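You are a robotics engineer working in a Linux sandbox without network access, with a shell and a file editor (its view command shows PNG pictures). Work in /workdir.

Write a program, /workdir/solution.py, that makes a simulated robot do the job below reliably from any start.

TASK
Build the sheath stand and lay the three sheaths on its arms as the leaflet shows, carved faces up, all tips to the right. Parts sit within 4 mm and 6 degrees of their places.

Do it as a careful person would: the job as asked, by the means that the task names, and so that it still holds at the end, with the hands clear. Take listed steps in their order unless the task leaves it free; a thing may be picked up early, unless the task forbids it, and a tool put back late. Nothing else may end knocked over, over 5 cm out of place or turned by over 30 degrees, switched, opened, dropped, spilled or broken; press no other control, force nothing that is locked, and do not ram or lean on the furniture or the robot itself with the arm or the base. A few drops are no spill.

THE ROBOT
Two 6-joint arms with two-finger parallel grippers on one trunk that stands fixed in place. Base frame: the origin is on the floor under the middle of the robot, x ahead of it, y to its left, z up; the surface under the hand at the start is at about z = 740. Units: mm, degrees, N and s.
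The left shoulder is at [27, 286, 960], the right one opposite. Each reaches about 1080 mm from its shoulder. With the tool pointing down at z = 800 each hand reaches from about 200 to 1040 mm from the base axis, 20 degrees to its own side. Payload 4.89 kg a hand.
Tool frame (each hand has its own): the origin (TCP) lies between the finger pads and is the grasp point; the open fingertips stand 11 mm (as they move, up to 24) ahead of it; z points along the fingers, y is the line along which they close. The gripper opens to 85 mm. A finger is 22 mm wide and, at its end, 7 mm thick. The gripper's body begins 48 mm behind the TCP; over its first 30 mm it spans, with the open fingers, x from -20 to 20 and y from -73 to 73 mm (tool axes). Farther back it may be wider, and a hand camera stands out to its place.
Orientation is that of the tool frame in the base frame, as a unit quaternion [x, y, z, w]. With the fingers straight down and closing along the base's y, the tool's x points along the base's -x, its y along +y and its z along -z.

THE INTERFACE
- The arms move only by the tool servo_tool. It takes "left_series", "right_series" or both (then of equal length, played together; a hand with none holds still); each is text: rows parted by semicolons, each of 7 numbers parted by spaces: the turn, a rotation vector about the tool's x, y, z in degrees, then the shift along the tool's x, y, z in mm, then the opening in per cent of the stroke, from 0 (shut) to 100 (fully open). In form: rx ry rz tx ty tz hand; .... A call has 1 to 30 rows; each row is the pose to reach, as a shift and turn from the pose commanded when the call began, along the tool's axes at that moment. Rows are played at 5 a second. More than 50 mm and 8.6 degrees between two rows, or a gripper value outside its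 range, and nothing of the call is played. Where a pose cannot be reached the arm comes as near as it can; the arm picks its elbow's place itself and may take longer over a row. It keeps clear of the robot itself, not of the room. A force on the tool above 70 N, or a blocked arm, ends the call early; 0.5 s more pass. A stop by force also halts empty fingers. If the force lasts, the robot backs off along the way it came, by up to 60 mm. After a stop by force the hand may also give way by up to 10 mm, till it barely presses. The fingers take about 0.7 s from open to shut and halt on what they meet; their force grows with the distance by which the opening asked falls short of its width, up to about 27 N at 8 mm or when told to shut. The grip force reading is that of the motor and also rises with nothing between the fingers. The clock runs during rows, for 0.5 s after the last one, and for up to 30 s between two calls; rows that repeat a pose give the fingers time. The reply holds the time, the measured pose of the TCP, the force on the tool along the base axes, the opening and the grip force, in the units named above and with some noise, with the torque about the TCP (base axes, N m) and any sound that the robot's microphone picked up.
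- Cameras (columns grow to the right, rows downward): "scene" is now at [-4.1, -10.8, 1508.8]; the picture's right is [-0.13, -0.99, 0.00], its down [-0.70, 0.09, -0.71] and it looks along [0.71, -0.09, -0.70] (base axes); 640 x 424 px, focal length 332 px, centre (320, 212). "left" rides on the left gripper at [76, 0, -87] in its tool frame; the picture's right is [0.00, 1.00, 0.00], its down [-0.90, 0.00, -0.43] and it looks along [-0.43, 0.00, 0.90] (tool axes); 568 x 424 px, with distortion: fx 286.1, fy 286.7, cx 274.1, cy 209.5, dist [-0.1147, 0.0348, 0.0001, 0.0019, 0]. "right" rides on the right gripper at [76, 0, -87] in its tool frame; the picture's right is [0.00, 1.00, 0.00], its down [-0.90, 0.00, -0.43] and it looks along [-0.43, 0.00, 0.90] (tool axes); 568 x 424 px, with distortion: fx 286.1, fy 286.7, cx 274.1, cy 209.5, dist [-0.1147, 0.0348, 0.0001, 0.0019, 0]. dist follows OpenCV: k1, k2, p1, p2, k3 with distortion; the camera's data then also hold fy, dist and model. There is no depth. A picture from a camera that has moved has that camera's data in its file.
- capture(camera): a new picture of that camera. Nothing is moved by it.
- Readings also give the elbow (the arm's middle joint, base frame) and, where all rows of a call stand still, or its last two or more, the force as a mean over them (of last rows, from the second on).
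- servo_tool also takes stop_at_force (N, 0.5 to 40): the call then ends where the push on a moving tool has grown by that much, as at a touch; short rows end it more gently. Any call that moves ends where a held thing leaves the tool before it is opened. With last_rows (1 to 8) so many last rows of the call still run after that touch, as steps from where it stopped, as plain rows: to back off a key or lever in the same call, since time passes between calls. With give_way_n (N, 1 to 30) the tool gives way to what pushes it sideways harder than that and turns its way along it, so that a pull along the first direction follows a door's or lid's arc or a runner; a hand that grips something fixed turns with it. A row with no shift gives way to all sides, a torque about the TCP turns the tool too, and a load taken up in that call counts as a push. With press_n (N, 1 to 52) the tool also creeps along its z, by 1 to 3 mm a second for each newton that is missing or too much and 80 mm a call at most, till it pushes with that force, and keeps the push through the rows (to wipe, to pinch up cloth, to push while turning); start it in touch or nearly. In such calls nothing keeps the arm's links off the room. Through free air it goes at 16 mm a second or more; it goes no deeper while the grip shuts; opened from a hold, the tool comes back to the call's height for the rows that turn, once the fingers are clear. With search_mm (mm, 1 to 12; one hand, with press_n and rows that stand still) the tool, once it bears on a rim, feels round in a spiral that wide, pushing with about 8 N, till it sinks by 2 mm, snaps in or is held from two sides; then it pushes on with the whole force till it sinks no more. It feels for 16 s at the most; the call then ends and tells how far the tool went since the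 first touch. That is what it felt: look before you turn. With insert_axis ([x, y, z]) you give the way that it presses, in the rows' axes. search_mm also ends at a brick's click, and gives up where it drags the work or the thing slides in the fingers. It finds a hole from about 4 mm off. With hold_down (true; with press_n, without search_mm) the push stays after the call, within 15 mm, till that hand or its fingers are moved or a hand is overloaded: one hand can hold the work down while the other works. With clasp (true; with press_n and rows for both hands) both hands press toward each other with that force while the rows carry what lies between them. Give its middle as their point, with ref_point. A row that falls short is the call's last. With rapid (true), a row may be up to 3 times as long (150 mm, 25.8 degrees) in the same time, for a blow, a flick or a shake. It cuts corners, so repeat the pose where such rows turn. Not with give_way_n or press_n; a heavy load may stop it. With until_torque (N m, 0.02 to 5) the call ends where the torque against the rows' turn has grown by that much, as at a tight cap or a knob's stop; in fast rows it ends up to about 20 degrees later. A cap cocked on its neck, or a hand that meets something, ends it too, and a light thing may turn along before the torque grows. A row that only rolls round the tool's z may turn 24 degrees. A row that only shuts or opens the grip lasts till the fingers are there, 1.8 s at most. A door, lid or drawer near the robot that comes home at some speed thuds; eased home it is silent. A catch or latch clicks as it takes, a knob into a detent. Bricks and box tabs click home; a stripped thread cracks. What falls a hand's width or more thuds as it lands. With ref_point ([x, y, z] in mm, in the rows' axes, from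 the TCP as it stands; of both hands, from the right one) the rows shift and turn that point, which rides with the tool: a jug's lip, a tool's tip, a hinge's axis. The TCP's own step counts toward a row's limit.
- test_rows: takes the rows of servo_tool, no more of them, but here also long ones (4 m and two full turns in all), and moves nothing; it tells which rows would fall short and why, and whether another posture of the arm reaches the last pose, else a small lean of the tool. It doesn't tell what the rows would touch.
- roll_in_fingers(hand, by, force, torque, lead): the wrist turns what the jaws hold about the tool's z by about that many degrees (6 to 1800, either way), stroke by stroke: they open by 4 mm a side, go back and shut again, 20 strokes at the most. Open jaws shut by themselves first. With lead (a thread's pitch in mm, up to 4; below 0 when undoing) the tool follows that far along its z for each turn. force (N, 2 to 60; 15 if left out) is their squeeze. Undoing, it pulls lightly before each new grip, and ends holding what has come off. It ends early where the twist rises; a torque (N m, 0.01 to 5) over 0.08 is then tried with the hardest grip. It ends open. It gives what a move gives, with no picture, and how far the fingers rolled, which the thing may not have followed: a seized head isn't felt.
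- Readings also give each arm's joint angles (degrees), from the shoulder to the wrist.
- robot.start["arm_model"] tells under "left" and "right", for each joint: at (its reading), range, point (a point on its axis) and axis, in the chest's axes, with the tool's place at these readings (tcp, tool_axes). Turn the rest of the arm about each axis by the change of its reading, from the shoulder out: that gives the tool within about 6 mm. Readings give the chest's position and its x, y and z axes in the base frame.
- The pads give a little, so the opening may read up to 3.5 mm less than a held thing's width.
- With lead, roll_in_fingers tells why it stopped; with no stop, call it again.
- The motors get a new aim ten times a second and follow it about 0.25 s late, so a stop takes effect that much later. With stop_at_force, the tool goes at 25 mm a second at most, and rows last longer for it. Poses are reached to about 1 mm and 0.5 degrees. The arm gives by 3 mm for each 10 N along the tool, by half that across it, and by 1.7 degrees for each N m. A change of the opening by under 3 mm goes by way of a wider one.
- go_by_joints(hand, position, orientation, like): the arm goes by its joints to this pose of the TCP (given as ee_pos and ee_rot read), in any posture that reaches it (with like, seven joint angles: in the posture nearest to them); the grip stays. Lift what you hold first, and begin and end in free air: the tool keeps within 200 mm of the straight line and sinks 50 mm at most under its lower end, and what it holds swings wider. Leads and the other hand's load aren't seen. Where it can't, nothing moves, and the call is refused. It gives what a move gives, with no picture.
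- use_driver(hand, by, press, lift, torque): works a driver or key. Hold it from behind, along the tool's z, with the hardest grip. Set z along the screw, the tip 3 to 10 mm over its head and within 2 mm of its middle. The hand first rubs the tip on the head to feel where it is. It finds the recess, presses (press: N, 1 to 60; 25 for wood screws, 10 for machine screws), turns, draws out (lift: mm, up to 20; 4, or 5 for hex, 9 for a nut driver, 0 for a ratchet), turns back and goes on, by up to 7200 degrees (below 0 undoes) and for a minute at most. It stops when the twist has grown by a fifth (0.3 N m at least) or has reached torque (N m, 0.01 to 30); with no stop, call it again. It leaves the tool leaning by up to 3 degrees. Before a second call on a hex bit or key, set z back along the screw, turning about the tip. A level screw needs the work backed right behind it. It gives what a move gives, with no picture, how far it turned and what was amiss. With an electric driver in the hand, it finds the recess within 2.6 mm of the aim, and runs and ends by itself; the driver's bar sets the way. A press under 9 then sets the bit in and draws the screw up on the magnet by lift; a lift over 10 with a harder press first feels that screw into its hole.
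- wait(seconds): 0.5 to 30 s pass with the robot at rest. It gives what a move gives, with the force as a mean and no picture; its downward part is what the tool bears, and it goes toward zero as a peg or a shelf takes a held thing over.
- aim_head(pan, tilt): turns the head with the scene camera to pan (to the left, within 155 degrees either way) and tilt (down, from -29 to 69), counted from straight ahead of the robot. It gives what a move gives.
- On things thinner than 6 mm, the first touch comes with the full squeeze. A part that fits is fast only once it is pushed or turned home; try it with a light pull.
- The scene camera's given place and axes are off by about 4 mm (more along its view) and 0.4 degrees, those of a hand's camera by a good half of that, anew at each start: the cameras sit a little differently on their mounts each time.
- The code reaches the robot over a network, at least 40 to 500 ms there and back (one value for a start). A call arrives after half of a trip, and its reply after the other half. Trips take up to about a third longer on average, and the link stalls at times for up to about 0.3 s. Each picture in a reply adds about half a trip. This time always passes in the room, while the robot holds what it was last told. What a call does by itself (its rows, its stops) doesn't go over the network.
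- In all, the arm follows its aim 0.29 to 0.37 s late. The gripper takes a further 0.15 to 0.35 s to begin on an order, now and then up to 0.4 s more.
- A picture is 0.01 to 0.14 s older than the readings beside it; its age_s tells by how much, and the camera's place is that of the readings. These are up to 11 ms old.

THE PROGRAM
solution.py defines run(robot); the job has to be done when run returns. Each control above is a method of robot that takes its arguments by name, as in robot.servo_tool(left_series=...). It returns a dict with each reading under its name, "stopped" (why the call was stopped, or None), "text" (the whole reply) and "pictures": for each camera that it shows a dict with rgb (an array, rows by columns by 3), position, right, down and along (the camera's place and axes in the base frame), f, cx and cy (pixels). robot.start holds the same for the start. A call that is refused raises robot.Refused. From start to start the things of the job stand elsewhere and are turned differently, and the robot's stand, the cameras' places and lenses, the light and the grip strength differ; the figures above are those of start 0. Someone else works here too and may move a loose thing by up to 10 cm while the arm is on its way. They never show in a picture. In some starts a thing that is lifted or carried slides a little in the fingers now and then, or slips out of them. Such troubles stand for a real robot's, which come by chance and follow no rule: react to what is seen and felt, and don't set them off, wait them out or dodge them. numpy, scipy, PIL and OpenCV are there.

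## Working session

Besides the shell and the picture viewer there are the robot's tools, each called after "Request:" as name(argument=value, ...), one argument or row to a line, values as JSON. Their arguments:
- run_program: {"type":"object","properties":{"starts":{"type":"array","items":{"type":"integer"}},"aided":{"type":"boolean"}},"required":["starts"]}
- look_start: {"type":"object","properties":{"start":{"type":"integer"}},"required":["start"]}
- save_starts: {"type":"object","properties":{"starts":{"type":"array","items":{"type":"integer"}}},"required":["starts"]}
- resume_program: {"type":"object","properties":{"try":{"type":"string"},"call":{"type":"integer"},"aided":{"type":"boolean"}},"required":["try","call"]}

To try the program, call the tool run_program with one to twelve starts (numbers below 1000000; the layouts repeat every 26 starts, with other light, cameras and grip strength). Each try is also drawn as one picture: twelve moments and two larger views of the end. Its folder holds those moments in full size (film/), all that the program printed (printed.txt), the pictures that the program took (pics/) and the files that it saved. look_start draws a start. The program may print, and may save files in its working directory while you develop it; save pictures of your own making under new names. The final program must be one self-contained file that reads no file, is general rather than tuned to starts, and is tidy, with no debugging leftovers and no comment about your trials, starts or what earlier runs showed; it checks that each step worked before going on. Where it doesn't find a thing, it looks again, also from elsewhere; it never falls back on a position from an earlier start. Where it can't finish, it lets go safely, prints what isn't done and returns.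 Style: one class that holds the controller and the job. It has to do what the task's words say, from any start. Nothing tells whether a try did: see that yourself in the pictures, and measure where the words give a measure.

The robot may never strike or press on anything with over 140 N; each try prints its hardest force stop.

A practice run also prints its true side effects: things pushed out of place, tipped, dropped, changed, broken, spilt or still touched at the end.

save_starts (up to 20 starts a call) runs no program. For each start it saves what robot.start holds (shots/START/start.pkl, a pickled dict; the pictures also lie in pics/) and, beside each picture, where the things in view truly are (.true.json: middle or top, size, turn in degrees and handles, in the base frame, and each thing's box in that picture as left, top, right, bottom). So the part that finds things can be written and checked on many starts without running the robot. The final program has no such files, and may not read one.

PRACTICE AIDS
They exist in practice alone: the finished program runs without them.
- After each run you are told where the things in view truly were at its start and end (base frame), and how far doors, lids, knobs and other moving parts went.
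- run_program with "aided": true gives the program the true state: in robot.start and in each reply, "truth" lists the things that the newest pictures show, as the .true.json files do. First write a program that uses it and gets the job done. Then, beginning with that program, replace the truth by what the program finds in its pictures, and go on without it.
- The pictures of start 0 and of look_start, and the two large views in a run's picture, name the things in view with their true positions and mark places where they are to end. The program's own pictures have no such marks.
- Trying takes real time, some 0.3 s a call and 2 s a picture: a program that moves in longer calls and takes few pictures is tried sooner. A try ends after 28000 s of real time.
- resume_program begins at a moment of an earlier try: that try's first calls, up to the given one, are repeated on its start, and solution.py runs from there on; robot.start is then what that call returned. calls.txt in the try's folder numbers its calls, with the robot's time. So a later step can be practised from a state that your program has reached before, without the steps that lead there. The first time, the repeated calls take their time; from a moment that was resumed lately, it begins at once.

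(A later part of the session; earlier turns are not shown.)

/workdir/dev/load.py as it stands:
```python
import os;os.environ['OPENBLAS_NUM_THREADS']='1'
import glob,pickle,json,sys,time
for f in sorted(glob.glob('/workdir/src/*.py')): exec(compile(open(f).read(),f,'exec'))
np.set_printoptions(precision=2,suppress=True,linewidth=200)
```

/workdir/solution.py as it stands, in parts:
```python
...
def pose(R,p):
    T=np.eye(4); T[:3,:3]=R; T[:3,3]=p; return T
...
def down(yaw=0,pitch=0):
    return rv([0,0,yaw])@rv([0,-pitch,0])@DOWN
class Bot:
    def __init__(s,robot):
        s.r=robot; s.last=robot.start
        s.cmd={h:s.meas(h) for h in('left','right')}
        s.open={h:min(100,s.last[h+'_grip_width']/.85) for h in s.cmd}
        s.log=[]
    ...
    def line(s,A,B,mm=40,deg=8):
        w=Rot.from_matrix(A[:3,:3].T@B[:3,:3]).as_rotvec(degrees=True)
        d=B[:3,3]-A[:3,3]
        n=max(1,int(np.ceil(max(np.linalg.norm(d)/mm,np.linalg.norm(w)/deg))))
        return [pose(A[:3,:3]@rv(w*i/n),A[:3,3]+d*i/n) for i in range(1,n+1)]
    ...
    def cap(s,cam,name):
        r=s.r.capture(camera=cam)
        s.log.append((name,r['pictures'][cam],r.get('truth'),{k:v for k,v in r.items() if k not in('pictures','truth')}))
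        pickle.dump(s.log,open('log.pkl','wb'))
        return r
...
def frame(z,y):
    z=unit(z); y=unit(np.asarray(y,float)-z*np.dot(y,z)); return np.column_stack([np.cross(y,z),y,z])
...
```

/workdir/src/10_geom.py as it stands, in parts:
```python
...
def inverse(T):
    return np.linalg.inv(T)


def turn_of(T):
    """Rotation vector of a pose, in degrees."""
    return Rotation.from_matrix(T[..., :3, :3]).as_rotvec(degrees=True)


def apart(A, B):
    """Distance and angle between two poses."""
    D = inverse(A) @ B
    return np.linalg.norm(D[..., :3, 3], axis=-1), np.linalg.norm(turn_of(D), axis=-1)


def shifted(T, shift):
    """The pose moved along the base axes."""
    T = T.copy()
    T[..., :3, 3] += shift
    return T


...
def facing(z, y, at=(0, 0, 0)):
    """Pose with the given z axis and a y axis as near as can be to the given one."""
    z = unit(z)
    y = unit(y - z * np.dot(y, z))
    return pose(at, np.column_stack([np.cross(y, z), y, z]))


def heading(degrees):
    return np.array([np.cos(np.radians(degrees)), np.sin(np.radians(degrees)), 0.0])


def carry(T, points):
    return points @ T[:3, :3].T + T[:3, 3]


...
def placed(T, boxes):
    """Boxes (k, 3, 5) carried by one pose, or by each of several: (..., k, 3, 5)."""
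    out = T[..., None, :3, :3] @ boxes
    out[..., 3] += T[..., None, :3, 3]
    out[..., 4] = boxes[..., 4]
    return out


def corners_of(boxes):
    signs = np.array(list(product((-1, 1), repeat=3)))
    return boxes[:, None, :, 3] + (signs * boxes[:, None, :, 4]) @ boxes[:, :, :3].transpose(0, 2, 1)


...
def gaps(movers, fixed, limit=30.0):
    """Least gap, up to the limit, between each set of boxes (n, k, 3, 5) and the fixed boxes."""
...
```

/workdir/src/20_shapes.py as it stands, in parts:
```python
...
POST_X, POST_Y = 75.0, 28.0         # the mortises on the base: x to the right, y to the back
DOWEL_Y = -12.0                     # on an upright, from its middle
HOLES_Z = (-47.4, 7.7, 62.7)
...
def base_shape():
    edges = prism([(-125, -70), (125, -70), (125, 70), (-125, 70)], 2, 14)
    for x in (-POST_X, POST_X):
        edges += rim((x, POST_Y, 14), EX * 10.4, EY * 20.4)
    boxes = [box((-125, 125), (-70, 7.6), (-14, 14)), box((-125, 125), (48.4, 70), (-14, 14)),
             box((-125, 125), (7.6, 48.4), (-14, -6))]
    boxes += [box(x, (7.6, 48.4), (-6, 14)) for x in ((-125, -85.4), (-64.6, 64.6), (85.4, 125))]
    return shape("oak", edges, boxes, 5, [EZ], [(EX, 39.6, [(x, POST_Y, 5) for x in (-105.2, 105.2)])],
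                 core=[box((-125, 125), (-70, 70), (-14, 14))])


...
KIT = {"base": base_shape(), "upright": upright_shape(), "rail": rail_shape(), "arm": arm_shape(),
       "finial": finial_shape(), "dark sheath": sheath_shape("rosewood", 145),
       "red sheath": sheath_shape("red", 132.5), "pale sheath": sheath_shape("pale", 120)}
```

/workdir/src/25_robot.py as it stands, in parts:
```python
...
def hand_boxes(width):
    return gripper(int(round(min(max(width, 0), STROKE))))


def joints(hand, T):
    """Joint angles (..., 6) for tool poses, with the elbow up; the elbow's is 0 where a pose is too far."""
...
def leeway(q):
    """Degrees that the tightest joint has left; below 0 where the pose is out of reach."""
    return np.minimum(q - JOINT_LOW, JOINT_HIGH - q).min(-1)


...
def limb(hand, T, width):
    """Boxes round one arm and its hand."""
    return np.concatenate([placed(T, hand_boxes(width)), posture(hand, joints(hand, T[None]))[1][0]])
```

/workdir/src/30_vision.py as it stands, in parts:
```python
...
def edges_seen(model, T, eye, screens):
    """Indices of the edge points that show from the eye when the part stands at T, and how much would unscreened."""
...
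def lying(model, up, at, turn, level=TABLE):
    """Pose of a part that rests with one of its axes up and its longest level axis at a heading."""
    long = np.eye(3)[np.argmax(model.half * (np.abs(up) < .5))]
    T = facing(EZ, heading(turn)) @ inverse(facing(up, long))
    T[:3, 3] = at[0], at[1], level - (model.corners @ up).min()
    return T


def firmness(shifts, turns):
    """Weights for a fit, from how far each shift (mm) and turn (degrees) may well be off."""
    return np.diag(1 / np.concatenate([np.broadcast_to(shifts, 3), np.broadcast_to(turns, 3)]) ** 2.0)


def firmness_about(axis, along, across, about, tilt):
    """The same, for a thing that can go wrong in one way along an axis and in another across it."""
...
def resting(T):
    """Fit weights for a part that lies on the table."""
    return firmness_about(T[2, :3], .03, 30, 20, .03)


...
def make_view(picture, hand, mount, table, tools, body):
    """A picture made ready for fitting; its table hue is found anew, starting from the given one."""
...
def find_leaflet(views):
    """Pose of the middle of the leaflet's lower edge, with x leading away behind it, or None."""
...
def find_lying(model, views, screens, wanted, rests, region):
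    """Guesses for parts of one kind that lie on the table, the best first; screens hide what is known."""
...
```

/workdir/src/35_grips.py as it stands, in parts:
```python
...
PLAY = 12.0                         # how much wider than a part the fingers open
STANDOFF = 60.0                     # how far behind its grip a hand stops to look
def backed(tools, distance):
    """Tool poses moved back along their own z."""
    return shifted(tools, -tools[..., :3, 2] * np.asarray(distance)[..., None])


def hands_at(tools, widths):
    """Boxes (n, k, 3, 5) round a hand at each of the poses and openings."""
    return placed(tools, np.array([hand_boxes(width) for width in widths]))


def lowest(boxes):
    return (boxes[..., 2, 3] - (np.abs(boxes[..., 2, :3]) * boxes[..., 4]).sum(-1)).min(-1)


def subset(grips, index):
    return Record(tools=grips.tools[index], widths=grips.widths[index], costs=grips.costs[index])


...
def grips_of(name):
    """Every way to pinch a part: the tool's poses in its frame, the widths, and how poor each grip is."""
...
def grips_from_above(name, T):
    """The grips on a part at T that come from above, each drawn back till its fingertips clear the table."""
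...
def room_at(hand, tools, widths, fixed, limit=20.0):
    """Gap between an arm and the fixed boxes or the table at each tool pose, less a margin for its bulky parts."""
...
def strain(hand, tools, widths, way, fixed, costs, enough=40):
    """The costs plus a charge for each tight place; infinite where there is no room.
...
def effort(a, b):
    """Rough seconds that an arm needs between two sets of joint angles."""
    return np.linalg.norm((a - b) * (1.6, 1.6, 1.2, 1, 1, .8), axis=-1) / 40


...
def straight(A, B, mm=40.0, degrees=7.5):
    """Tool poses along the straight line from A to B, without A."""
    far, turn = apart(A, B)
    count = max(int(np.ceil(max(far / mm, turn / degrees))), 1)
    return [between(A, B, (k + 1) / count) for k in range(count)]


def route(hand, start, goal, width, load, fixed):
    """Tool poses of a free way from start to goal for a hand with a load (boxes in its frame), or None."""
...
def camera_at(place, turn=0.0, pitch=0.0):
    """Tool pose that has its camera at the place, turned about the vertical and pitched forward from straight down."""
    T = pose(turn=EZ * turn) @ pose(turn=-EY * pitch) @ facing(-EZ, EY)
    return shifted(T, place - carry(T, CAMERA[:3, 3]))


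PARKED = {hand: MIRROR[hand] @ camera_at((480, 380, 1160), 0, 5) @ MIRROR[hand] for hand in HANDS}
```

```bash
cd /workdir && sed -i 's/\[(x, POST_Y, 5) for x in/[(x, POST_Y, 10) for x in/' src/20_shapes.py && cat > src/40_class.py <<'E'


# ---------------------------------------------------------------- the job

POSTS = [pose((x, POST_Y, 107)) for x in (-POST_X, POST_X)]

# The leaflet's steps: the kind of part and its place in the base's frame.
STEPS = ([("upright", post) for post in POSTS]
         + [("rail", pose((0, POST_Y + 14, 195.6)))]
         + [("arm", post @ pose((0, -49.3, z + 5.6))) for z in HOLES_Z for post in POSTS]
         + [("finial", post @ pose((0, DOWEL_Y, 116.1))) for post in POSTS]
         + [(name + " sheath", pose((0, -26, 122.6 + z))) for name, z in zip(("dark", "red", "pale"), HOLES_Z)])

# For each kind of joint: the way out of it and how deep it is.
JOINTS = {"upright": (EZ, 20.0), "rail": (EZ, 26.0), "arm": (-EY, 20.5), "finial": (EZ, 11.5)}
SHEATH_WAY = np.array([(0, 0, 17), (0, -25, 17), (0, -50, 17), (0, -75, 17)])
LIFT = np.array([(0, 0, 20), (0, 0, 45)])
SURVEY = [((640, 330, 1200), 0, -2), ((720, 260, 1150), 0, 14), ((800, 450, 1080), -75, 12)]
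SURE = .42                          # the score from which a fit is believed


class StandBuilder:
    """Builds the sheath stand and lays the sheaths on it. A step that goes wrong raises RuntimeError."""

    def __init__(self, robot):
        self.robot = robot
        self.parts = [Record(name=name, model=KIT[name], T=None, hand=None, held=None, seat=None)
                      for name in ["base"] + [name for name, _ in STEPS]]
        self.base = self.parts[0]
        self.mounts = {hand: np.eye(4) for hand in HANDS}
        self.table_hue = dict.fromkeys(HANDS)
        self.room = np.zeros((0, 3, 5))
        self.zone = None
        self.read(robot.start)
        self.opening = dict.fromkeys(HANDS, STROKE)

    # ------------------------------------------------------------ moving

    def read(self, reply):
        self.reply = reply
        self.tool = {hand: pose(reply[hand + "_ee_pos"], Rotation.from_quat(reply[hand + "_ee_rot"]).as_matrix())
                     for hand in HANDS}
        self.width = {hand: reply[hand + "_grip_width"] for hand in HANDS}
        for part in self.parts:
            if part.hand:
                part.T = self.tool[part.hand] @ part.held

    def load_of(self, hand):
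        return next((part for part in self.parts if part.hand == hand), None)

    def arm(self, hand):
        return limb(hand, self.tool[hand], self.width[hand])

    def things(self, *left_out):
        """Boxes round the room's things and all parts whose place is known."""
        return np.concatenate([self.room] + [placed(part.T, part.model.boxes) for part in self.parts
                                             if part.T is not None and all(part is not p for p in left_out)])

    def servo(self, hand, poses, **options):
        """One call: the tool goes through the poses. Returns why it was stopped, or None."""
        rows = [[*turn_of(step), *step[:3, 3], self.opening[hand] / STROKE * 100]
                for step in inverse(self.tool[hand]) @ np.array(poses)]
        series = ";".join(" ".join(f"{value:.3f}" for value in row) for row in rows)
        self.read(self.robot.servo_tool(**{hand + "_series": series}, **options))
        part = self.load_of(hand)
        if part and self.width[hand] < part.width - 6:
            self.lose(part)
            raise RuntimeError(f"the {part.name} slipped out of the {hand} hand")
        return self.reply["stopped"]

    def follow(self, hand, poses):
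        """Takes the tool through free air, in as many calls as it needs."""
        poses = list(poses)
        while poses:
            poses = straight(self.tool[hand], poses[0], 48, 8.3) + poses[1:]
            stopped = self.servo(hand, poses[:30])
            far, turn = apart(self.tool[hand], poses[:30][-1])
            if stopped or far > 15 or turn > 5:
                raise RuntimeError(f"the {hand} arm did not get there: {stopped or 'it fell short'}")
            poses = poses[30:]

    def glide(self, hand, goal, mm=25.0):
        self.follow(hand, straight(self.tool[hand], goal, mm, 5) + [goal])

    def settle(self, hand, goal, point=(0, 0, 0), tolerance=.6):
        """Glides to the goal and corrects till a point of the tool's frame is within the tolerance."""
        for _ in range(5):
            self.glide(hand, goal, 12)
            if np.linalg.norm(carry(self.tool[hand] - goal, np.array(point))) < tolerance:
                break

    def set_opening(self, hand, width):
        self.opening[hand] = min(width, STROKE)
        self.servo(hand, [self.tool[hand]])

    def route_to(self, hand, goal):
        part = self.load_of(hand)
        load = placed(part.held, part.model.boxes) if part else ()
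        fixed = np.concatenate([self.things(part), self.arm(OTHER[hand])])
        return route(hand, self.tool[hand], goal, max(self.width[hand], self.opening[hand]), load, fixed)

    def travel(self, hand, goal, beyond=()):
        """Goes to the goal round all that is known; the other arm makes room for it and for the poses beyond."""
        other, poses = OTHER[hand], np.array([goal, *beyond])
        crowded = room_at(hand, poses, np.full(len(poses), self.width[hand]), self.arm(other), 40).min() < 20
        way = None if crowded and not self.load_of(other) else self.route_to(hand, goal)
        if way is None and not self.load_of(other):
            self.park(other)
            way = self.route_to(hand, goal)
        if way is None:
            raise RuntimeError(f"no free way for the {hand} arm")
        self.follow(hand, way + [goal])

    def park(self, hand):
        if apart(self.tool[hand], PARKED[hand])[0] > 20:
            way = self.route_to(hand, PARKED[hand])
            if way is None:
                raise RuntimeError(f"no free way to park the {hand} arm")
            self.follow(hand, way)

    # ------------------------------------------------------------ looking

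    def view(self, hand):
        picture = self.robot.capture(camera=hand)["pictures"][hand]
        view = make_view(picture, hand, self.mounts[hand], self.table_hue[hand], dict(self.tool),
                         np.concatenate([self.arm(h) for h in HANDS]))
        if self.table_hue[hand] is None:
            self.table_hue[hand] = view.table
        return view

    def guess(self, part):
        """What is known of a part's pose, as the start of a fit."""
        if part.hand:
            firm = firmness_about(part.held[1, :3], .15, 6, 6, .25)
        else:
            firm = resting(part.T)
        return Record(model=part.model, T=part.held if part.hand else part.T, firm=firm, hand=part.hand,
                      screens=self.things(part))

    def lying_parts(self):
        return [part for part in self.parts if part.hand is None and part.seat is None]

    def missing(self):
        return [part for part in self.parts if part.T is None]

    def lose(self, part):
        part.T = part.hand = part.held = part.seat = None

    def search(self, views, rests=None):
        """Looks in the views for the parts whose place is not known, the large ones first."""
        for name in sorted({part.name for part in self.missing()}, key=lambda name: -KIT[name].half.prod()):
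            parts, model = [part for part in self.missing() if part.name == name], KIT[name]
            found = find_lying(model, views, self.things(), len(parts), model.rests[:rests or None],
                               ((520, 1200), (-760, 720)))
            for part, guess in zip(parts, found):
                if guess.score > (SURE if rests is None else SURE / 2):
                    part.T = guess.T

    def observe(self, views):
        """Follows the lying parts in the views; one that is not where it was is looked for."""
        parts = [part for part in self.lying_parts() if part.T is not None]
        guesses = [self.guess(part) for part in parts]
        fit(guesses, views, SEEK)
        for part, guess in zip(parts, guesses):
            if guess.sight > .5 and guess.score > SURE:
                self.put(part, guess.T)
            elif guess.sight > .6 and guess.score < SURE * .8:
                self.lose(part)
        self.search(views)

    def put(self, part, T):
        """Notes where a part is; what is mounted goes with the base."""
        part.T = T
        if part is self.base:
            for other in self.parts:
                if other.seat is not None:
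                    other.T = T @ other.seat

    def overview(self):
        """Pictures of the whole table from both hands."""
        views = []
        for place, turn, pitch in SURVEY:
            for hand in HANDS:
                self.opening[hand] = STROKE
                self.travel(hand, MIRROR[hand] @ camera_at(place, turn, pitch) @ MIRROR[hand])
            views += [self.view(hand) for hand in HANDS]
        return views

    def calibrate(self, views):
        """Fits all lying parts and the mounts of the hand cameras together."""
        parts = [part for part in self.parts if part.T is not None]
        guesses = [self.guess(part) for part in parts]
        corrections = fit(guesses, views, (8, 8, 6, 6, 4, 4, 3, 3, 2, 2), firmness(3, .4))
        for part, guess in zip(parts, guesses):
            part.T = guess.T if guess.score > SURE else None
        for hand in HANDS:
            self.mounts[hand] = self.mounts[hand] @ corrections[hand]
        for view in views:
            view.T = view.T @ corrections[view.hand]

    def survey(self):
        """The first look: finds the leaflet and all parts, and learns how the cameras sit."""
        views = self.overview()
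        for hand in HANDS:
            self.travel(hand, MIRROR[hand] @ camera_at((760, 120, 1050), 60, -5) @ MIRROR[hand])
            views.append(self.view(hand))
        leaflet = find_leaflet(views)
        if leaflet is None:
            raise RuntimeError("the leaflet was not found")
        self.room = np.array([box((-8, 8), (-218, 218), (0, 305), leaflet @ pose(turn=EY * 27))])
        self.search(views, 2)
        self.calibrate(views)
        for part in self.parts:
            if part.name != "upright":
                self.lose(part)
        self.search(views, 1)
        self.search(views)
        points = corners_of(self.things()[1:]).reshape(-1, 3)
        self.zone = points.min(0)[:2], points.max(0)[:2]
        wall = min(self.base.T[1, 3] - 775, -660)
        self.room = np.concatenate([self.room, [box((-500, 1500), (wall - 99, wall), (0, 2000)),
                                                box((500, 1500), (wall + 1500, 1500), (0, 1050))]])

    def vantage(self, hand, target, along, parts, busy):
        """A tool pose from which the camera sees the parts round a target, if it can along a given line."""
        sights = np.array([-heading(turn) * np.cos(rise) - EZ * np.sin(rise)
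                           for turn in range(0, 360, 15) for rise in np.radians((8, 22, 36, 50, 65))])
        cameras = np.array([facing(sight, -EZ, target - sight * far) @ pose(turn=EZ * roll)
                            for sight in sights for far in (170, 220, 280) for roll in range(0, 360, 45)])
        tools = cameras @ inverse(CAMERA)
        q = joints(hand, tools)
        costs = (effort(q, joints(hand, self.tool[hand])) / 3 + 3 * (1 - np.abs(cameras[:, :3, 2] @ along))
                 + np.linalg.norm(cameras[:, :3, 3] - target, axis=1) / 100)
        order = np.argsort(costs)
        order = order[leeway(q[order]) > 6][:500]
        fixed = np.concatenate([self.things(), busy])
        order = order[room_at(hand, tools[order], np.full(len(order), self.opening[hand]), fixed, 25) > 19][:60]
        for part in parts:
            screens = np.concatenate([self.things(part), self.arm(OTHER[hand])])
            near = np.linalg.norm(carry(part.T, part.model.points) - target, axis=1) < 70
            for k in order:
                index = edges_seen(part.model, part.T, cameras[k, :3, 3], screens)[0]
                costs[k] -= 1.5 * np.log(part.model.share[index] @ near[index] + 3)
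        return tools[order[np.argsort(costs[order])]]

    def view_from_aside(self, hand, target, along, parts, busy):
        """Takes the hand to a vantage and returns its view, or no view if it finds none."""
        for tool in self.vantage(hand, target, along, parts, busy)[:4]:
            way = self.route_to(hand, tool)
            if way is not None:
                self.follow(hand, way + [tool])
                return [self.view(hand)]
        return []

    # ------------------------------------------------------------ taking things up

    def placings(self, hand, grips, goals, way, fixed, enough=40):
        """Cost of setting a part down with each grip, and the goal that is best for it."""
        tools = (goals[:, None] @ grips.tools).reshape(-1, 4, 4)
        costs = strain(hand, tools, np.tile(grips.widths, len(goals)), way, fixed,
                       np.tile(grips.costs, len(goals)) + effort(joints(hand, tools), joints(hand, PARKED[hand])) / 6,
                       enough).reshape(len(goals), -1)
        return costs.min(0), costs.argmin(0)

    def meeting(self, part, giver, grip, width, takes, fixed, start):
        """The best way to hand a part over: cost, the part's pose, and the taker's grip and width; or None."""
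        taker = OTHER[giver]
        giving = np.concatenate([placed(backed(grip, back), hand_boxes(width + extra))
                                 for back, extra in ((0, 0), (0, PLAY), (30, PLAY), (STANDOFF, PLAY))])
        gap = np.min([gaps(hands_at(backed(takes.tools, back), takes.widths + PLAY), giving, 40)
                      for back in (0, STANDOFF)], axis=0)
        costs = np.where(gap > 12, takes.costs + 40 / np.maximum(gap, 1), np.inf)
        best = np.argsort(costs)[:min(np.isfinite(costs).sum(), 8)]
        middle = (self.base.T if self.base.T is not None else np.eye(4))[1, 3]
        poses = np.array([shifted(TURNS, (self.zone[0][0] + x, middle + y, z))
                          for x in (70, 130) for y in (-130, 0, 130) for z in (880, 950, 1030)]).reshape(-1, 4, 4)
        q = joints(giver, poses @ grip)
        reached = np.minimum(leeway(q), leeway(joints(giver, backed(poses @ grip, STANDOFF)))) > 8
        poses, first = poses[reached], effort(q[reached], start) / 4 + (poses[reached, 2, 3] - TABLE) / 150
        options = []
        for k in best:
            tools = poses @ takes.tools[k]
            q = joints(taker, tools)
            total = first + costs[k] + effort(q, takes.ends[k]) / 4
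            total[np.minimum(leeway(q), leeway(joints(taker, backed(tools, STANDOFF)))) < 8] = np.inf
            options += [(total[n], n, k) for n in np.argsort(total)[:25] if np.isfinite(total[n])]
        for cost, n, k in sorted(options):
            arms = [np.concatenate([limb(hand, backed(poses[n] @ tool, back), wide + PLAY) for back in (0, STANDOFF)])
                    for hand, tool, wide in ((giver, grip, width), (taker, takes.tools[k], takes.widths[k]))]
            both = np.concatenate([*arms, placed(poses[n], part.model.boxes)])
            bulk = np.concatenate([arms[0][len(hand_boxes(0)) - 6:len(arms[0]) // 2], arms[0][-11:]])
            if lowest(both) > TABLE + 45 and gaps(both[None], fixed)[0] > 25 and gaps(bulk[None], arms[1], 40)[0] > 30:
                return Record(cost=cost, T=poses[n], grip=takes.tools[k], width=takes.widths[k])
        return None

    def takings(self, hand, part, goals, way, fixed):
        """The grips with which a hand could set the part down, with its joint angles as it does so."""
        grips = grips_of(part.name)
        costs, best = self.placings(hand, grips, goals, way, fixed, 200)
        takes = subset(Record(tools=grips.tools, widths=grips.widths, costs=costs), np.isfinite(costs))
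        takes.ends = joints(hand, goals[best[np.isfinite(costs)]] @ takes.tools)
        return takes

    def choose_grip(self, part, goals, way):
        """Hand, grip and width for taking a part up so that it can go to a goal, directly or through the other hand."""
        fixed, options, picks = self.things(part), [], {}
        for hand in HANDS:
            grips = grips_from_above(part.name, part.T)
            tools = part.T @ grips.tools
            grips.costs = strain(hand, tools, grips.widths, LIFT, fixed,
                                 grips.costs + effort(joints(hand, tools), joints(hand, self.tool[hand])) / 6, 400)
            picks[hand] = grips = subset(grips, np.isfinite(grips.costs))
            if len(grips.costs):
                costs = self.placings(hand, grips, goals, way, fixed)[0]
                options += [(costs.min(), hand, costs.argmin())] if np.isfinite(costs.min()) else []
        if not options or min(options)[0] > 12:
            for hand in HANDS:
                grips = picks[hand]
                takes = self.takings(OTHER[hand], part, goals, way, fixed) if len(grips.costs) else None
                found = 0
                for k in np.argsort(grips.costs)[:60] if takes and len(takes.costs) else ():
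                    plan = self.meeting(part, hand, grips.tools[k], grips.widths[k], takes, fixed,
                                        joints(hand, part.T @ grips.tools[k]))
                    if plan:
                        options.append((grips.costs[k] + plan.cost, hand, k))
                        found += 1
                    if found > 5:
                        break
        if not options:
            return None
        cost, hand, k = min(options)
        return Record(cost=cost, hand=hand, grip=picks[hand].tools[k], width=picks[hand].widths[k])

    def close_on(self, hand, part, grip, width):
        """Moves the open fingers in along themselves and shuts them on the part. Returns its pose in the hand."""
        tool = part.T @ grip
        self.settle(hand, backed(tool, 28), tolerance=1.2)
        if self.servo(hand, straight(self.tool[hand], tool, 5) + [tool], stop_at_force=8):
            self.glide(hand, backed(tool, STANDOFF))
            raise RuntimeError(f"the fingers met something on their way to the {part.name}")
        off = inverse(self.tool[hand]) @ tool
        self.set_opening(hand, 0)
        if not -4.5 < self.width[hand] - width < 2.5:
            self.set_opening(hand, max(width, self.width[hand]) + PLAY)
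            self.glide(hand, backed(tool, STANDOFF))
            raise RuntimeError(f"the fingers did not close on the {part.name}")
        return pose(off[:3, 3] * (1, 0, 1), turn_of(off) * (0, 1, 0)) @ inverse(grip)

    def pick(self, part, goals, way):
        """Takes a part up from the table, after a look from right above it."""
        for _ in range(4):
            plan = self.choose_grip(part, goals, way)
            if plan is None:
                raise RuntimeError(f"no way to take the {part.name}")
            before, tool = part.T, part.T @ plan.grip
            self.opening[plan.hand] = plan.width + PLAY
            self.travel(plan.hand, backed(tool, STANDOFF), [tool])
            self.observe([self.view(plan.hand)])
            if self.missing():
                raise RuntimeError(f"the {self.missing()[0].name} is not where it was")
            room = room_at(plan.hand, (part.T @ plan.grip)[None], [plan.width + PLAY], self.things(part))[0]
            if max(apart(before, part.T)) < 12 and room > 0:
                part.held = self.close_on(plan.hand, part, plan.grip, plan.width)
                part.hand, part.width = plan.hand, self.width[plan.hand]
                self.glide(plan.hand, shifted(self.tool[plan.hand], LIFT[-1]), 15)
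                return
        raise RuntimeError(f"the {part.name} keeps moving")

    def check_hold(self, part, views):
        """Finds how a held part really lies in the fingers."""
        first = self.guess(part)
        guesses = [first]
        fit(guesses, views, SEEK)
        if first.score < .6:
            starts = [pose((x, 0, z), EY * turn) @ part.held
                      for x in (-6, 0, 6) for z in (-6, 0, 6) for turn in (-8, 0, 8)]
            others = [Record(**{**vars(first), "T": T}) for T in starts]
            fit(others, views, SEEK)
            guesses += others
        best = max(guesses, key=lambda guess: guess.score)
        part.held, part.T = best.T, self.tool[part.hand] @ best.T
        return best.score

    def hand_over(self, part, goals, way):
        """Passes a part to the other hand, in a grip with which that can set it down."""
        giver, taker, fixed = part.hand, OTHER[part.hand], self.things(part)
        takes = self.takings(taker, part, goals, way, fixed)
        plan = self.meeting(part, giver, inverse(part.held), part.width, takes, fixed,
                            joints(giver, self.tool[giver])) if len(takes.costs) else None
        if plan is None:
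            raise RuntimeError(f"no way to hand the {part.name} over")
        self.travel(giver, plan.T @ inverse(part.held))
        self.opening[taker] = plan.width + PLAY
        self.travel(taker, backed(part.T @ plan.grip, STANDOFF))
        self.check_hold(part, [self.view(hand) for hand in HANDS])
        held = self.close_on(taker, part, plan.grip, plan.width)
        width, part.hand, part.held, part.width = part.width, taker, held, self.width[taker]
        self.set_opening(giver, width + PLAY + 2)
        self.glide(giver, backed(self.tool[giver], STANDOFF))

    def goal_for(self, part, goals, way):
        """Index of the goal that suits the present grip best, or None."""
        grip = Record(tools=inverse(part.held)[None], widths=np.array([part.width]), costs=np.zeros(1))
        costs, best = self.placings(part.hand, grip, goals, way, self.things(part))
        return best[0] if np.isfinite(costs[0]) else None

    def fetch(self, part, goals, way):
        """Gets a part into a hand that can bring it to one of the goals, and returns that goal's index."""
        if not part.hand:
            self.pick(part, goals, way)
        for _ in range(2):
            index = self.goal_for(part, goals, way)
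            if index is not None:
                return index
            self.hand_over(part, goals, way)
        raise RuntimeError(f"no grip on the {part.name} suits")

    def let_go(self, part):
        """Opens the fingers and draws the hand back."""
        hand, part.hand = part.hand, None
        self.set_opening(hand, part.width + PLAY + 1)
        self.glide(hand, backed(self.tool[hand], STANDOFF), 15)
E
sed -i 's/^PARKED = /TURNS = np.array([pose(turn=R) for R in Rotation.random(500, 0).as_matrix()])\nPARKED = /' src/35_grips.py
cat > dev/e2.py <<'E'

import pickle,time
def say(*a): print(*a,flush=True)
np.set_printoptions(precision=2,suppress=True,linewidth=200)
class Dbg(StandBuilder):
    def __init__(s,robot):
        s.log=[];super().__init__(robot)
    def view(s,hand):
        r=s.robot.capture(camera=hand);picture=r['pictures'][hand]
        view = make_view(picture, hand, s.mounts[hand], s.table_hue[hand], dict(s.tool), np.concatenate([s.arm(h) for h in HANDS]))
        if s.table_hue[hand] is None: s.table_hue[hand]=view.table
        s.log.append(dict(picture=picture,hand=hand,mount=s.mounts[hand],hue=s.table_hue[hand],tools=dict(s.tool),width=dict(s.width),truth=r.get('truth'),t=s.reply['t'],
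           parts=[{k:v for k,v in vars(p).items() if k!='model'} for p in s.parts],room=s.room))
        s.truth=r.get('truth') or []
        pickle.dump(s.log,open('log.pkl','wb'))
        return view
    def rep(s,hand,tag,part=None,seat=None):
        r=s.reply
        e='' if part is None else ('err',(inverse(seat)@part.T)[:3,3],turn_of(inverse(seat)@part.T))
        say(tag,r['t'],'F',r[hand+'_contact_force'],'M',r[hand+'_wrist_torque'],'w',r[hand+'_grip_width'],r['stopped'],*e,[l for l in r['text'].split('\n') if not any(k in l for k in('left_','right_','chest','head pan','joints allow','t: '))])
    def tell(s,part):
        for t in s.truth:
            if part.name.split()[0] in t['name'].split() and np.linalg.norm(part.T[:3,3]-t['centre'])<30: say('   truth',t['name'],t['centre'],t['yaw'],t['tilt'],'mine',part.T[:3,3],turn_of(part.T))
    def mount(s,name,seat):
        axis,depth=JOINTS[name]
        out=s.base.T[:3,:3]@axis;way=np.array([out*depth,out*(depth+20)])
        parts=[p for p in s.lying_parts() if p.name==name]
        goals=s.base.T@seat@KIT[name].twins
        t0=time.time();plans=[s.choose_grip(p,goals,way) for p in parts];say(name,[p and (p.hand,round(p.cost,1)) for p in plans],time.time()-t0)
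        part=parts[np.argmin([p.cost if p else 1e9 for p in plans])]
        k=s.fetch(part,goals,way);seat=seat@part.model.twins[k];hand=part.hand
        tool=lambda d: shifted(s.base.T@seat,out*d)@inverse(part.held)
        s.travel(hand,tool(depth+20),[tool(0)])
        tip=part.model.corners[(part.model.corners@axis)<(part.model.corners@axis).min()+1].mean(0)
        target=carry(shifted(s.base.T@seat,out*(depth+8)),tip)
        host=s.base if name=='upright' else min([p for p in s.parts if p.name=='upright'],key=lambda p:np.linalg.norm(p.T[:2,3]-target[:2]))
        views=s.view_from_aside(OTHER[hand],target,s.tool[hand][:3,1],[part,host],np.concatenate([limb(hand,tool(d),part.width+PLAY) for d in(0,depth+20)]))
        views.append(s.view(hand))
        h0=part.held;b0=s.base.T
        sc=s.check_hold(part,views);g=s.guess(s.base);fit([g],views,SEEK);s.put(s.base,g.T)
        say(' hold',hand,len(views),round(sc,2),(part.held@inverse(h0))[:3,3],turn_of(part.held@inverse(h0)),'base',round(g.score,2),round(g.sight,2),(inverse(b0)@g.T)[:3,3],turn_of(inverse(b0)@g.T));s.tell(part);s.tell(s.base)
        s.settle(hand,tool(depth+3),carry(part.held,tip));S=s.base.T@seat
        s.rep(hand,' entry',part,S)
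        for d,f in ((depth-6,4),(3,4),(-2,4),(-3,8),(-6,15),(-9,25)):
            if name=='arm' and f>8: break
            s.servo(hand,straight(s.tool[hand],tool(d),2)+[tool(d)],stop_at_force=f);s.rep(hand,f' push {d} {f}',part,S)
        s.let_go(part);s.rep(hand,' off');part.seat=seat;s.put(s.base,s.base.T)
        s.view(OTHER[hand]);s.tell(part);s.tell(s.base)
def run(robot):
    b=Dbg(robot);t0=time.time();b.survey();say('survey',time.time()-t0,b.reply['t'],[p.name for p in b.missing()],b.mounts)
    for name,seat in STEPS[:4]+STEPS[7:8]+STEPS[9:10]:
        b.mount(name,seat)
E
cat src/*.py dev/e2.py > solution.py; python3 -c "import solution"
```

```text
(no output)
```

```bash
cd /workdir && cat > dev/mock.py <<'E'
"""Kinematic stand-in for the robot, with perception replaced by the true state."""
def layout(n,rng):
    T={}
    for f in glob.glob(f'/workdir/shots/{n%26}/pics/*.true.json'):
        for t in json.load(open(f))['things']: T[(t['name'],tuple(t['centre']))]=t
    out=[]
    for t in T.values():
        name=t['name'].replace('stand ','').replace('finished ','').replace('brass ','')
        if name not in KIT: continue
        if name=='upright': P=lying(KIT[name],EX*rng.choice([-1,1]),t['centre'],90-t['yaw'])
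        else: P=pose(t['centre'],EZ*t['yaw']);P[2,3]=TABLE-KIT[name].corners[:,2].min()
        out.append([name,P])
    base=[P for nm,P in out if nm=='base'][0]
    B=np.concatenate([placed(P,KIT[nm].boxes) for nm,P in out]);C=corners_of(B).reshape(-1,3)
    near=C[np.abs(C[:,1]-base[1,3])<225]
    return out,pose((max(near[:,0].max()+18,1040),base[1,3],TABLE))
class MockRobot:
    class Refused(Exception): pass
    def __init__(s,n):
        d=pickle.load(open(f'/workdir/shots/{n%26}/start.pkl','rb'))
        s.T={h:pose(d[h+'_ee_pos'],Rotation.from_quat(d[h+'_ee_rot']).as_matrix()) for h in HANDS};s.w=dict.fromkeys(HANDS,85.);s.t=0;s.calls=0;s.pics=0
        s.start=s.reply();s.ctl=None;s.trace=[]
    def reply(s):
        r=dict(t=round(s.t,1),stopped=None,text='')
        for h in HANDS: r.update({h+'_ee_pos':s.T[h][:3,3].copy(),h+'_ee_rot':Rotation.from_matrix(s.T[h][:3,:3]).as_quat(),h+'_grip_width':s.w[h],h+'_contact_force':[0,0,0],h+'_wrist_torque':[0,0,0]})
        return r
    def wait(s,seconds): s.t+=seconds;return s.reply()
    def servo_tool(s,**kw):
        s.calls+=1
        for h in HANDS:
            if h+'_series' not in kw: continue
            rows=np.array([r.split() for r in kw[h+'_series'].split(';')],float);assert len(rows)<=30
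            P=[s.T[h]]+[s.T[h]@pose(r[3:6],r[:3]) for r in rows]
            for a,b in zip(P,P[1:]):
                far,turn=apart(a,b);assert far<=50 and turn<=8.6,(far,turn)
                assert leeway(joints(h,b))>-1,joints(h,b)
            s.T[h]=P[-1];w=rows[-1,6]*.85
            if w==0 and s.w[h]>0 and s.ctl.load_of(h) is None: s.w[h]=s.closing
            elif w>0: s.w[h]=w
        s.t+=len(rows)*.2+.8
        return s.reply()
def mocked(cls):
    class M(cls):
        def __init__(s,robot,n):
            super().__init__(robot);robot.ctl=s;s.n=n
        def view(s,hand): s.robot.pics+=1;return None
        def observe(s,views): pass
        def check_hold(s,part,views): return 1
        def close_on(s,hand,part,grip,width):
            s.robot.closing=width-1;return super().close_on(hand,part,grip,width)
        def survey(s):
            s.overview()
            L,leaflet=layout(s.n,np.random.default_rng(s.n))
            for name,P in L: [p for p in s.parts if p.name==name and p.T is None][0].T=P
            s.room = np.array([box((-8, 8), (-218, 218), (0, 305), leaflet @ pose(turn=EY * 27))])
            points = corners_of(s.things()[1:]).reshape(-1, 3)
            s.zone = points.min(0)[:2], points.max(0)[:2]
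            wall = min(s.base.T[1, 3] - 775, -660)
            s.room = np.concatenate([s.room, [box((-500, 1500), (wall - 99, wall), (0, 2000)),box((500, 1500), (wall + 1500, 1500), (0, 1050))]])
    return M
E
cat > dev/t.py <<'E'
exec(open('dev/load.py').read());exec(open('dev/e2.py').read());exec(open('dev/mock.py').read())
fit=lambda g,v,r:[vars(x).update(score=1,sight=1) for x in g]
r=MockRobot(int(sys.argv[1]));b=mocked(Dbg)(r,int(sys.argv[1]));b.truth=[];b.survey()
for name,seat in STEPS[:4]+STEPS[7:8]+STEPS[9:10]:
    t0=time.time();b.mount(name,seat);print('TIME',time.time()-t0,r.t,r.calls)
E
python3 dev/t.py 2 2>&1 | grep -v push | cut -c1-200
```

```text
upright [('right', np.float64(7.8)), ('left', np.float64(3.8))] 3.2786777019500732
 hold left 2 1 [0. 0. 0.] [0. 0. 0.] base 1 1 [0. 0. 0.] [ 0.  0. -0.]
 entry 32.6 F [0, 0, 0] M [0, 0, 0] w 53 None err [-0. -0. 23.] [-0.  0. -0.] ['']
 off 45.2 F [0, 0, 0] M [0, 0, 0] w 65.99995 None ['']
TIME 5.018394708633423 45.2 22
upright [('left', np.float64(7.8))] 2.7854907512664795
 hold right 2 1 [0. 0. 0.] [ 0. -0.  0.] base 1 1 [0. 0. 0.] [ 0.  0. -0.]
 entry 90.8 F [0, 0, 0] M [0, 0, 0] w 19 None err [ 0.  0. 23.] [ 0. -0.  0.] ['']
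 off 103.6 F [0, 0, 0] M [0, 0, 0] w 31.99995 None ['']
TIME 8.01445198059082 103.60000000000002 46
rail [('left', np.float64(8.9))] 3.7344837188720703
 hold right 2 1 [0. 0. 0.] [0. 0. 0.] base 1 1 [0. 0. 0.] [ 0.  0. -0.]
 entry 142.2 F [0, 0, 0] M [0, 0, 0] w 25 None err [ 0.  0. 29.] [-0. -0.  0.] ['']
 off 155.4 F [0, 0, 0] M [0, 0, 0] w 38.0001 None ['']
TIME 10.131334066390991 155.40000000000003 70
arm [('left', np.float64(4.0)), ('left', np.float64(4.1)), ('left', np.float64(4.3)), ('left', np.float64(3.9)), ('left', np.float64(3.9)), ('right', np.float64(4.8))] 0.9579107761383057
 hold left 2 1 [0. 0. 0.] [0. 0. 0.] base 1 1 [0. 0. 0.] [ 0.  0. -0.]
 entry 177.2 F [0, 0, 0] M [0, 0, 0] w 9 None err [  0.  -23.5   0. ] [ 0. -0. -0.] ['']
 off 187.0 F [0, 0, 0] M [0, 0, 0] w 21.9997 None ['']
TIME 2.7032470703125 187.00000000000003 85
arm [('left', np.float64(3.5)), ('left', np.float64(3.5)), ('left', np.float64(3.4)), ('left', np.float64(3.4)), ('right', np.float64(4.5))] 0.7028107643127441
 hold left 2 1 [0. 0. 0.] [0. 0. 0.] base 1 1 [0. 0. 0.] [ 0.  0. -0.]
 entry 201.4 F [0, 0, 0] M [0, 0, 0] w 9 None err [ -0.  -23.5   0. ] [-0. -0. -0.] ['']
 off 211.2 F [0, 0, 0] M [0, 0, 0] w 21.9997 None ['']
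TIME 2.5451815128326416 211.2 99
finial [('left', np.float64(5.8)), ('left', np.float64(5.8))] 0.477222204208374
 hold left 2 1 [-0.  0.  0.] [0. 0. 0.] base 1 1 [0. 0. 0.] [ 0.  0. -0.]
 entry 226.0 F [0, 0, 0] M [0, 0, 0] w 21 None err [ 0.   0.  14.5] [ 0. -0. -0.] ['']
 off 238.0 F [0, 0, 0] M [0, 0, 0] w 34.0 None ['']
TIME 2.0809288024902344 237.99999999999997 115
```

Request:
run_program(
  starts=[2],
  aided=true,
)

```text
start 2: the program crashed; ended at 269 s after 102 calls; force stops 0; side effects: none; picture: runs/008_start2/film.png
truly, at the start (base frame, mm): stand base middle [896.0, -27.0, 754.0], turned -93.0 degrees; stand upright middle [739.0, 219.0, 750.0], turned 97.0 degrees; brass finial middle [1004.0, 246.0, 755.0], turned 167.0 degrees; stand arm middle [646.0, 144.0, 751.0], turned -73.0 degrees; stand arm middle [760.0, 131.0, 751.0], turned -100.0 degrees; stand arm middle [759.0, 74.0, 751.0], turned -105.0 degrees; stand upright middle [755.0, 344.0, 750.0], turned 100.0 degrees; brass finial middle [940.0, 220.0, 755.0], turned 13.0 degrees; stand arm middle [712.0, 9.0, 751.0], turned -69.0 degrees; stand arm middle [745.0, -85.0, 751.0], turned -79.0 degrees; stand arm middle [720.0, -156.0, 751.0], turned 63.0 degrees; stand rail middle [720.0, 494.0, 753.0], turned -37.0 degrees; dark finished sheath middle [951.0, -389.0, 750.0], turned -3.0 degrees; red finished sheath middle [761.0, -226.0, 750.0], turned -176.0 degrees; pale finished sheath middle [855.0, -316.0, 750.0], turned 180.0 degrees
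truly, at the end (base frame, mm): stand base middle [893.0, -26.0, 754.0], turned -91.0 degrees; stand upright middle [922.0, 152.0, 779.0], turned -140.0 degrees; brass finial middle [1004.0, 246.0, 755.0], turned 167.0 degrees; stand arm middle [646.0, 144.0, 751.0], turned -73.0 degrees; stand arm middle [760.0, 131.0, 751.0], turned -100.0 degrees; stand arm middle [759.0, 74.0, 751.0], turned -105.0 degrees; stand upright middle [920.0, -102.0, 861.0], turned -91.0 degrees; stand arm middle [712.0, 9.0, 751.0], turned -69.0 degrees; stand rail middle [960.0, -26.0, 774.0], turned 143.0 degrees; dark finished sheath middle [951.0, -389.0, 750.0], turned -3.0 degrees; red finished sheath middle [761.0, -226.0, 750.0], turned -176.0 degrees; pale finished sheath middle [855.0, -316.0, 750.0], turned 180.0 degrees; stand leaflet middle [1133.0, -19.0, 873.0], turned -81.0 degrees
lies on the row's line, as far along as the tool got"]
 push -2 4 254.7 F [-0.4, 0.4, 1.0] M [-0.08, 0.01, 0.0] w 26.0 stopped in row 3 (right hand): the force on the tool changed by as much as was asked; the commanded pose now lies on the row's line, as far along as the tool got err [ 0.21  0.51 25.53] [ 0.14  0.19 -0.15] ["stopped in row 3 (right hand): the force on the tool changed by as much as was asked; the commanded pose now lies on the row's line, as far along as the tool got"]
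 push -3 8 256.5 F [-0.4, -1.2, 1.9] M [-0.1, -0.03, 0.01] w 26.0 stopped in row 5 (right hand): the force on the tool changed by as much as was asked; the commanded pose now lies on the row's line, as far along as the tool got err [ 0.44  0.81 25.34] [-0.38  0.2   0.02] ["stopped in row 5 (right hand): the force on the tool changed by as much as was asked; the commanded pose now lies on the row's line, as far along as the tool got"]
 push -6 15 258.9 F [-0.4, -0.2, 2.7] M [-0.11, -0.02, -0.02] w 26.5 stopped in row 7 (right hand): the force on the tool changed by as much as was asked; the commanded pose now lies on the row's line, as far along as the tool got err [ 1.17  0.6  25.04] [-0.28  0.32  0.14] ["stopped in row 7 (right hand): the force on the tool changed by as much as was asked; the commanded pose now lies on the row's line, as far along as the tool got"]
 push -9 25 263.7 F [1.3, 4.1, 25.2] M [-0.72, -0.16, 0.09] w 33.6 None err [1.2  1.09 3.38] [-1.05  0.53  0.31] []
Traceback (most recent call last):
  File "solution.py", line 1322, in run
    b.mount(name,seat)
    ~~~~~~~^^^^^^^^^^^
  File "solution.py", line 1317, in mount
    s.let_go(part);s.rep(hand,' off');part.seat=seat;s.put(s.base,s.base.T)
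    ~~~~~~~~^^^^^^
  File "solution.py", line 1270, in let_go
    self.glide(hand, backed(self.tool[hand], STANDOFF), 15)
    ~~~~~~~~~~^^^^^^^^^^^^^^^^^^^^^^^^^^^^^^^^^^^^^^^^^^^^^
  File "solution.py", line 931, in glide
    self.follow(hand, straight(self.tool[hand], goal, mm, 5) + [goal])
    ~~~~~~~~~~~^^^^^^^^^^^^^^^^^^^^^^^^^^^^^^^^^^^^^^^^^^^^^^^^^^^^^^^
  File "solution.py", line 927, in follow
    raise RuntimeError(f"the {hand} arm did not get there: {stopped or 'it fell short'}")
RuntimeError: the right arm did not get there: it fell short
```

```bash
cd /workdir && sed -e "s/ \[\"stopped in row.*//" -e 's/: the force on the tool changed by as much as was asked; the commanded pose now lies on the row.s line, as far along as the tool got//' runs/008_start2/printed.txt | cut -c1-330 | head -50; wc -l solution.py
```

```text
survey 72.06627011299133 29.3 [] {'left': array([[ 1.  ,  0.  ,  0.  , -2.1 ],
       [-0.  ,  1.  , -0.  ,  1.47],
       [-0.  ,  0.  ,  1.  ,  0.08],
       [ 0.  ,  0.  ,  0.  ,  1.  ]]), 'right': array([[ 1.  ,  0.  , -0.  ,  0.08],
       [-0.  ,  1.  , -0.  , -0.7 ],
       [ 0.  ,  0.  ,  1.  ,  0.47],
       [ 0.  ,  0.  ,  0.  ,  1.  ]])}
upright [('left', np.float64(7.7)), ('left', np.float64(3.8))] 2.992145299911499
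 hold left 2 0.71 [-0.07 -0.48  0.74] [-0.14  0.21 -0.21] base 0.6 0.55 [ 1.54 -0.18 -0.01] [-0.01 -0.01 -0.  ]
   truth stand upright [927.0, 47.0, 900.0] -94.0 0 mine [926.66  46.39 900.77] [  0.23   0.15 -93.14]
   truth stand base [896.0, -27.0, 754.0] -93.0 0 mine [896.26 -28.54 753.99] [ -0.01   0.01 -93.38]
 entry 90.3 F [-0.1, 0.2, -0.7] M [0.04, -0.03, 0.01] w 54.0 None err [-0.34 -0.51 23.06] [ 0.2   0.   -0.16] []
 push 14.0 4 92.1 F [-0.5, -0.5, 0.5] M [-0.03, -0.05, 0.02] w 54.0 stopped in row 5 (left hand) err [ 0.68 -0.19 20.13] [-0.26 -0.23  0.32]
 push 3 4 93.6 F [0.1, -0.2, 0.6] M [-0.06, -0.02, -0.02] w 54.0 stopped in row 3 (left hand) err [ 0.68 -0.09 20.13] [-0.26 -0.23  0.32]
 push -2 4 95.0 F [-0.9, -0.3, 1.1] M [-0.06, 0.02, -0.06] w 54.0 stopped in row 3 (left hand) err [ 0.56  0.11 20.13] [-0.26 -0.23  0.32]
 push -3 8 96.8 F [0.0, 0.0, 0.9] M [-0.14, -0.04, -0.02] w 54.0 stopped in row 4 (left hand) err [ 0.39 -0.08 20.15] [-0.19 -0.3   0.36]
 push -6 15 99.0 F [-0.5, 0.4, 0.7] M [0.01, 0.01, -0.02] w 54.0 stopped in row 6 (left hand) err [-0.27  0.33 19.72] [ 0.15 -0.22 -0.38]
 push -9 25 103.1 F [-0.6, 2.0, 16.4] M [-0.21, 0.08, -0.04] w 54.0 None err [-1.02  0.14 -1.43] [ 0.23 -0.4   0.13] []
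 off 108.0 F [-0.8, 0.8, -1.0] M [0.01, -0.03, -0.02] w 66.8 None []
   truth stand base [896.0, -27.0, 754.0] -93.0 0 mine [896.26 -28.54 753.99] [ -0.01   0.01 -93.38]
upright [('left', np.float64(7.7))] 1.960191011428833
 hold right 2 0.82 [-0.32 -0.18 -0.14] [-0.12  0.26 -0.15] base 0.69 0.87 [-2.87 -3.36  0.  ] [-0.   -0.01  2.33]
   truth stand upright [920.0, -104.0, 902.0] -93.0 0 mine [ 919.41 -104.    901.94] [ -0.48   0.09 -93.01]
   truth stand base [893.0, -26.0, 754.0] -91.0 0 mine [893.08 -25.47 753.99] [ -0.02   0.   -91.05]
 entry 173.5 F [-1.1, 0.7, -1.6] M [-0.03, 0.0, -0.04] w 20.2 None err [ 0.2   0.05 23.13] [ 0.07 -0.16 -0.09] []
 push 14.0 4 175.7 F [0.3, -0.6, -1.5] M [-0.01, 0.02, -0.01] w 20.2 None err [ 0.2   0.26 14.03] [ 0.07 -0.16 -0.09] []
 push 3 4 178.1 F [0.5, -0.7, -0.7] M [-0.18, 0.02, -0.06] w 20.2 None err [0.49 0.53 3.  ] [-0.09 -0.01  0.29] []
 push -2 4 179.9 F [-0.6, -0.2, -0.3] M [-0.03, 0.04, 0.02] w 20.2 stopped in row 4 (right hand) err [-0.45 -0.65  0.83] [ 0.07 -0.22  0.  ]
 push -3 8 181.5 F [0.9, -1.0, 5.5] M [-0.08, 0.07, 0.01] w 20.2 None err [ 0.59 -0.19  0.66] [0.23 0.19 0.01] []
 push -6 15 183.5 F [-2.2, -0.6, 17.0] M [-0.14, -0.25, 0.01] w 20.2 None err [0.37 0.79 0.34] [ 1.05  0.11 -0.06] []
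 push -9 25 185.7 F [-0.2, -2.5, 17.0] M [-0.14, -0.38, 0.0] w 20.2 None err [-0.   -0.04 -8.77] [ 0.07 -0.16 -0.09] []
 off 190.2 F [0.6, 0.6, 0.1] M [0.02, 0.01, -0.04] w 33.5 None []
   truth stand upright [920.0, -101.0, 861.0] -91.0 0 mine [ 919.73 -100.95  860.99] [ -0.02   0.   -91.05]
   truth stand base [893.0, -26.0, 754.0] -91.0 0 mine [893.08 -25.47 753.99] [ -0.02   0.   -91.05]
rail [('left', np.float64(8.9))] 3.827181577682495
 hold right 2 0.64 [-0.5   0.24  0.08] [ 0.36 -0.15  0.19] base 0.75 0.13 [ 1.16 -1.53 -0.  ] [-0.    0.   -0.76]
   truth stand rail [936.0, -26.0, 996.0] 89.0 0 mine [935.54 -25.92 995.48] [-0.35 -0.2  89.13]
   truth stand base [893.0, -26.0, 754.0] -91.0 0 mine [891.53 -26.6  753.99] [ -0.02   0.   -91.81]
 entry 249.8 F [-0.1, 0.0, -1.8] M [0.02, -0.01, 0.02] w 26.0 None err [-0.17  0.23 28.75] [ 0.2   0.14 -0.09] []
 push 20.0 4 251.7 F [0.6, 0.6, 1.3] M [-0.08, -0.01, 0.0] w 26.0 stopped in row 5 (right hand) err [ 0.11  0.4  25.63] [ 0.14  0.19 -0.15]
 push 3 4 253.2 F [0.8, -0.1, 1.2] M [-0.08, 0.01, 0.0] w 26.0 stopped in row 3 (right hand) err [ 0.11  0.4  25.63] [ 0.14  0.19 -0.15]
 push -2 4 254.7 F [-0.4, 0.4, 1.0] M [-0.08, 0.01, 0.0] w 26.0 stopped in row 3 (right hand) err [ 0.21  0.51 25.53] [ 0.14  0.19 -0.15]
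 push -3 8 256.5 F [-0.4, -1.2, 1.9] M [-0.1, -0.03, 0.01] w 26.0 stopped in row 5 (right hand) err [ 0.44  0.81 25.34] [-0.38  0.2   0.02]
 push -6 15 258.9 F [-0.4, -0.2, 2.7] M [-0.11, -0.02, -0.02] w 26.5 stopped in row 7 (right hand) err [ 1.17  0.6  25.04] [-0.28  0.32  0.14]
 push -9 25 263.7 F [1.3, 4.1, 25.2] M [-0.72, -0.16, 0.09] w 33.6 None err [1.2  1.09 3.38] [-1.05  0.53  0.31] []
Traceback (most recent call last):
1322 solution.py
```

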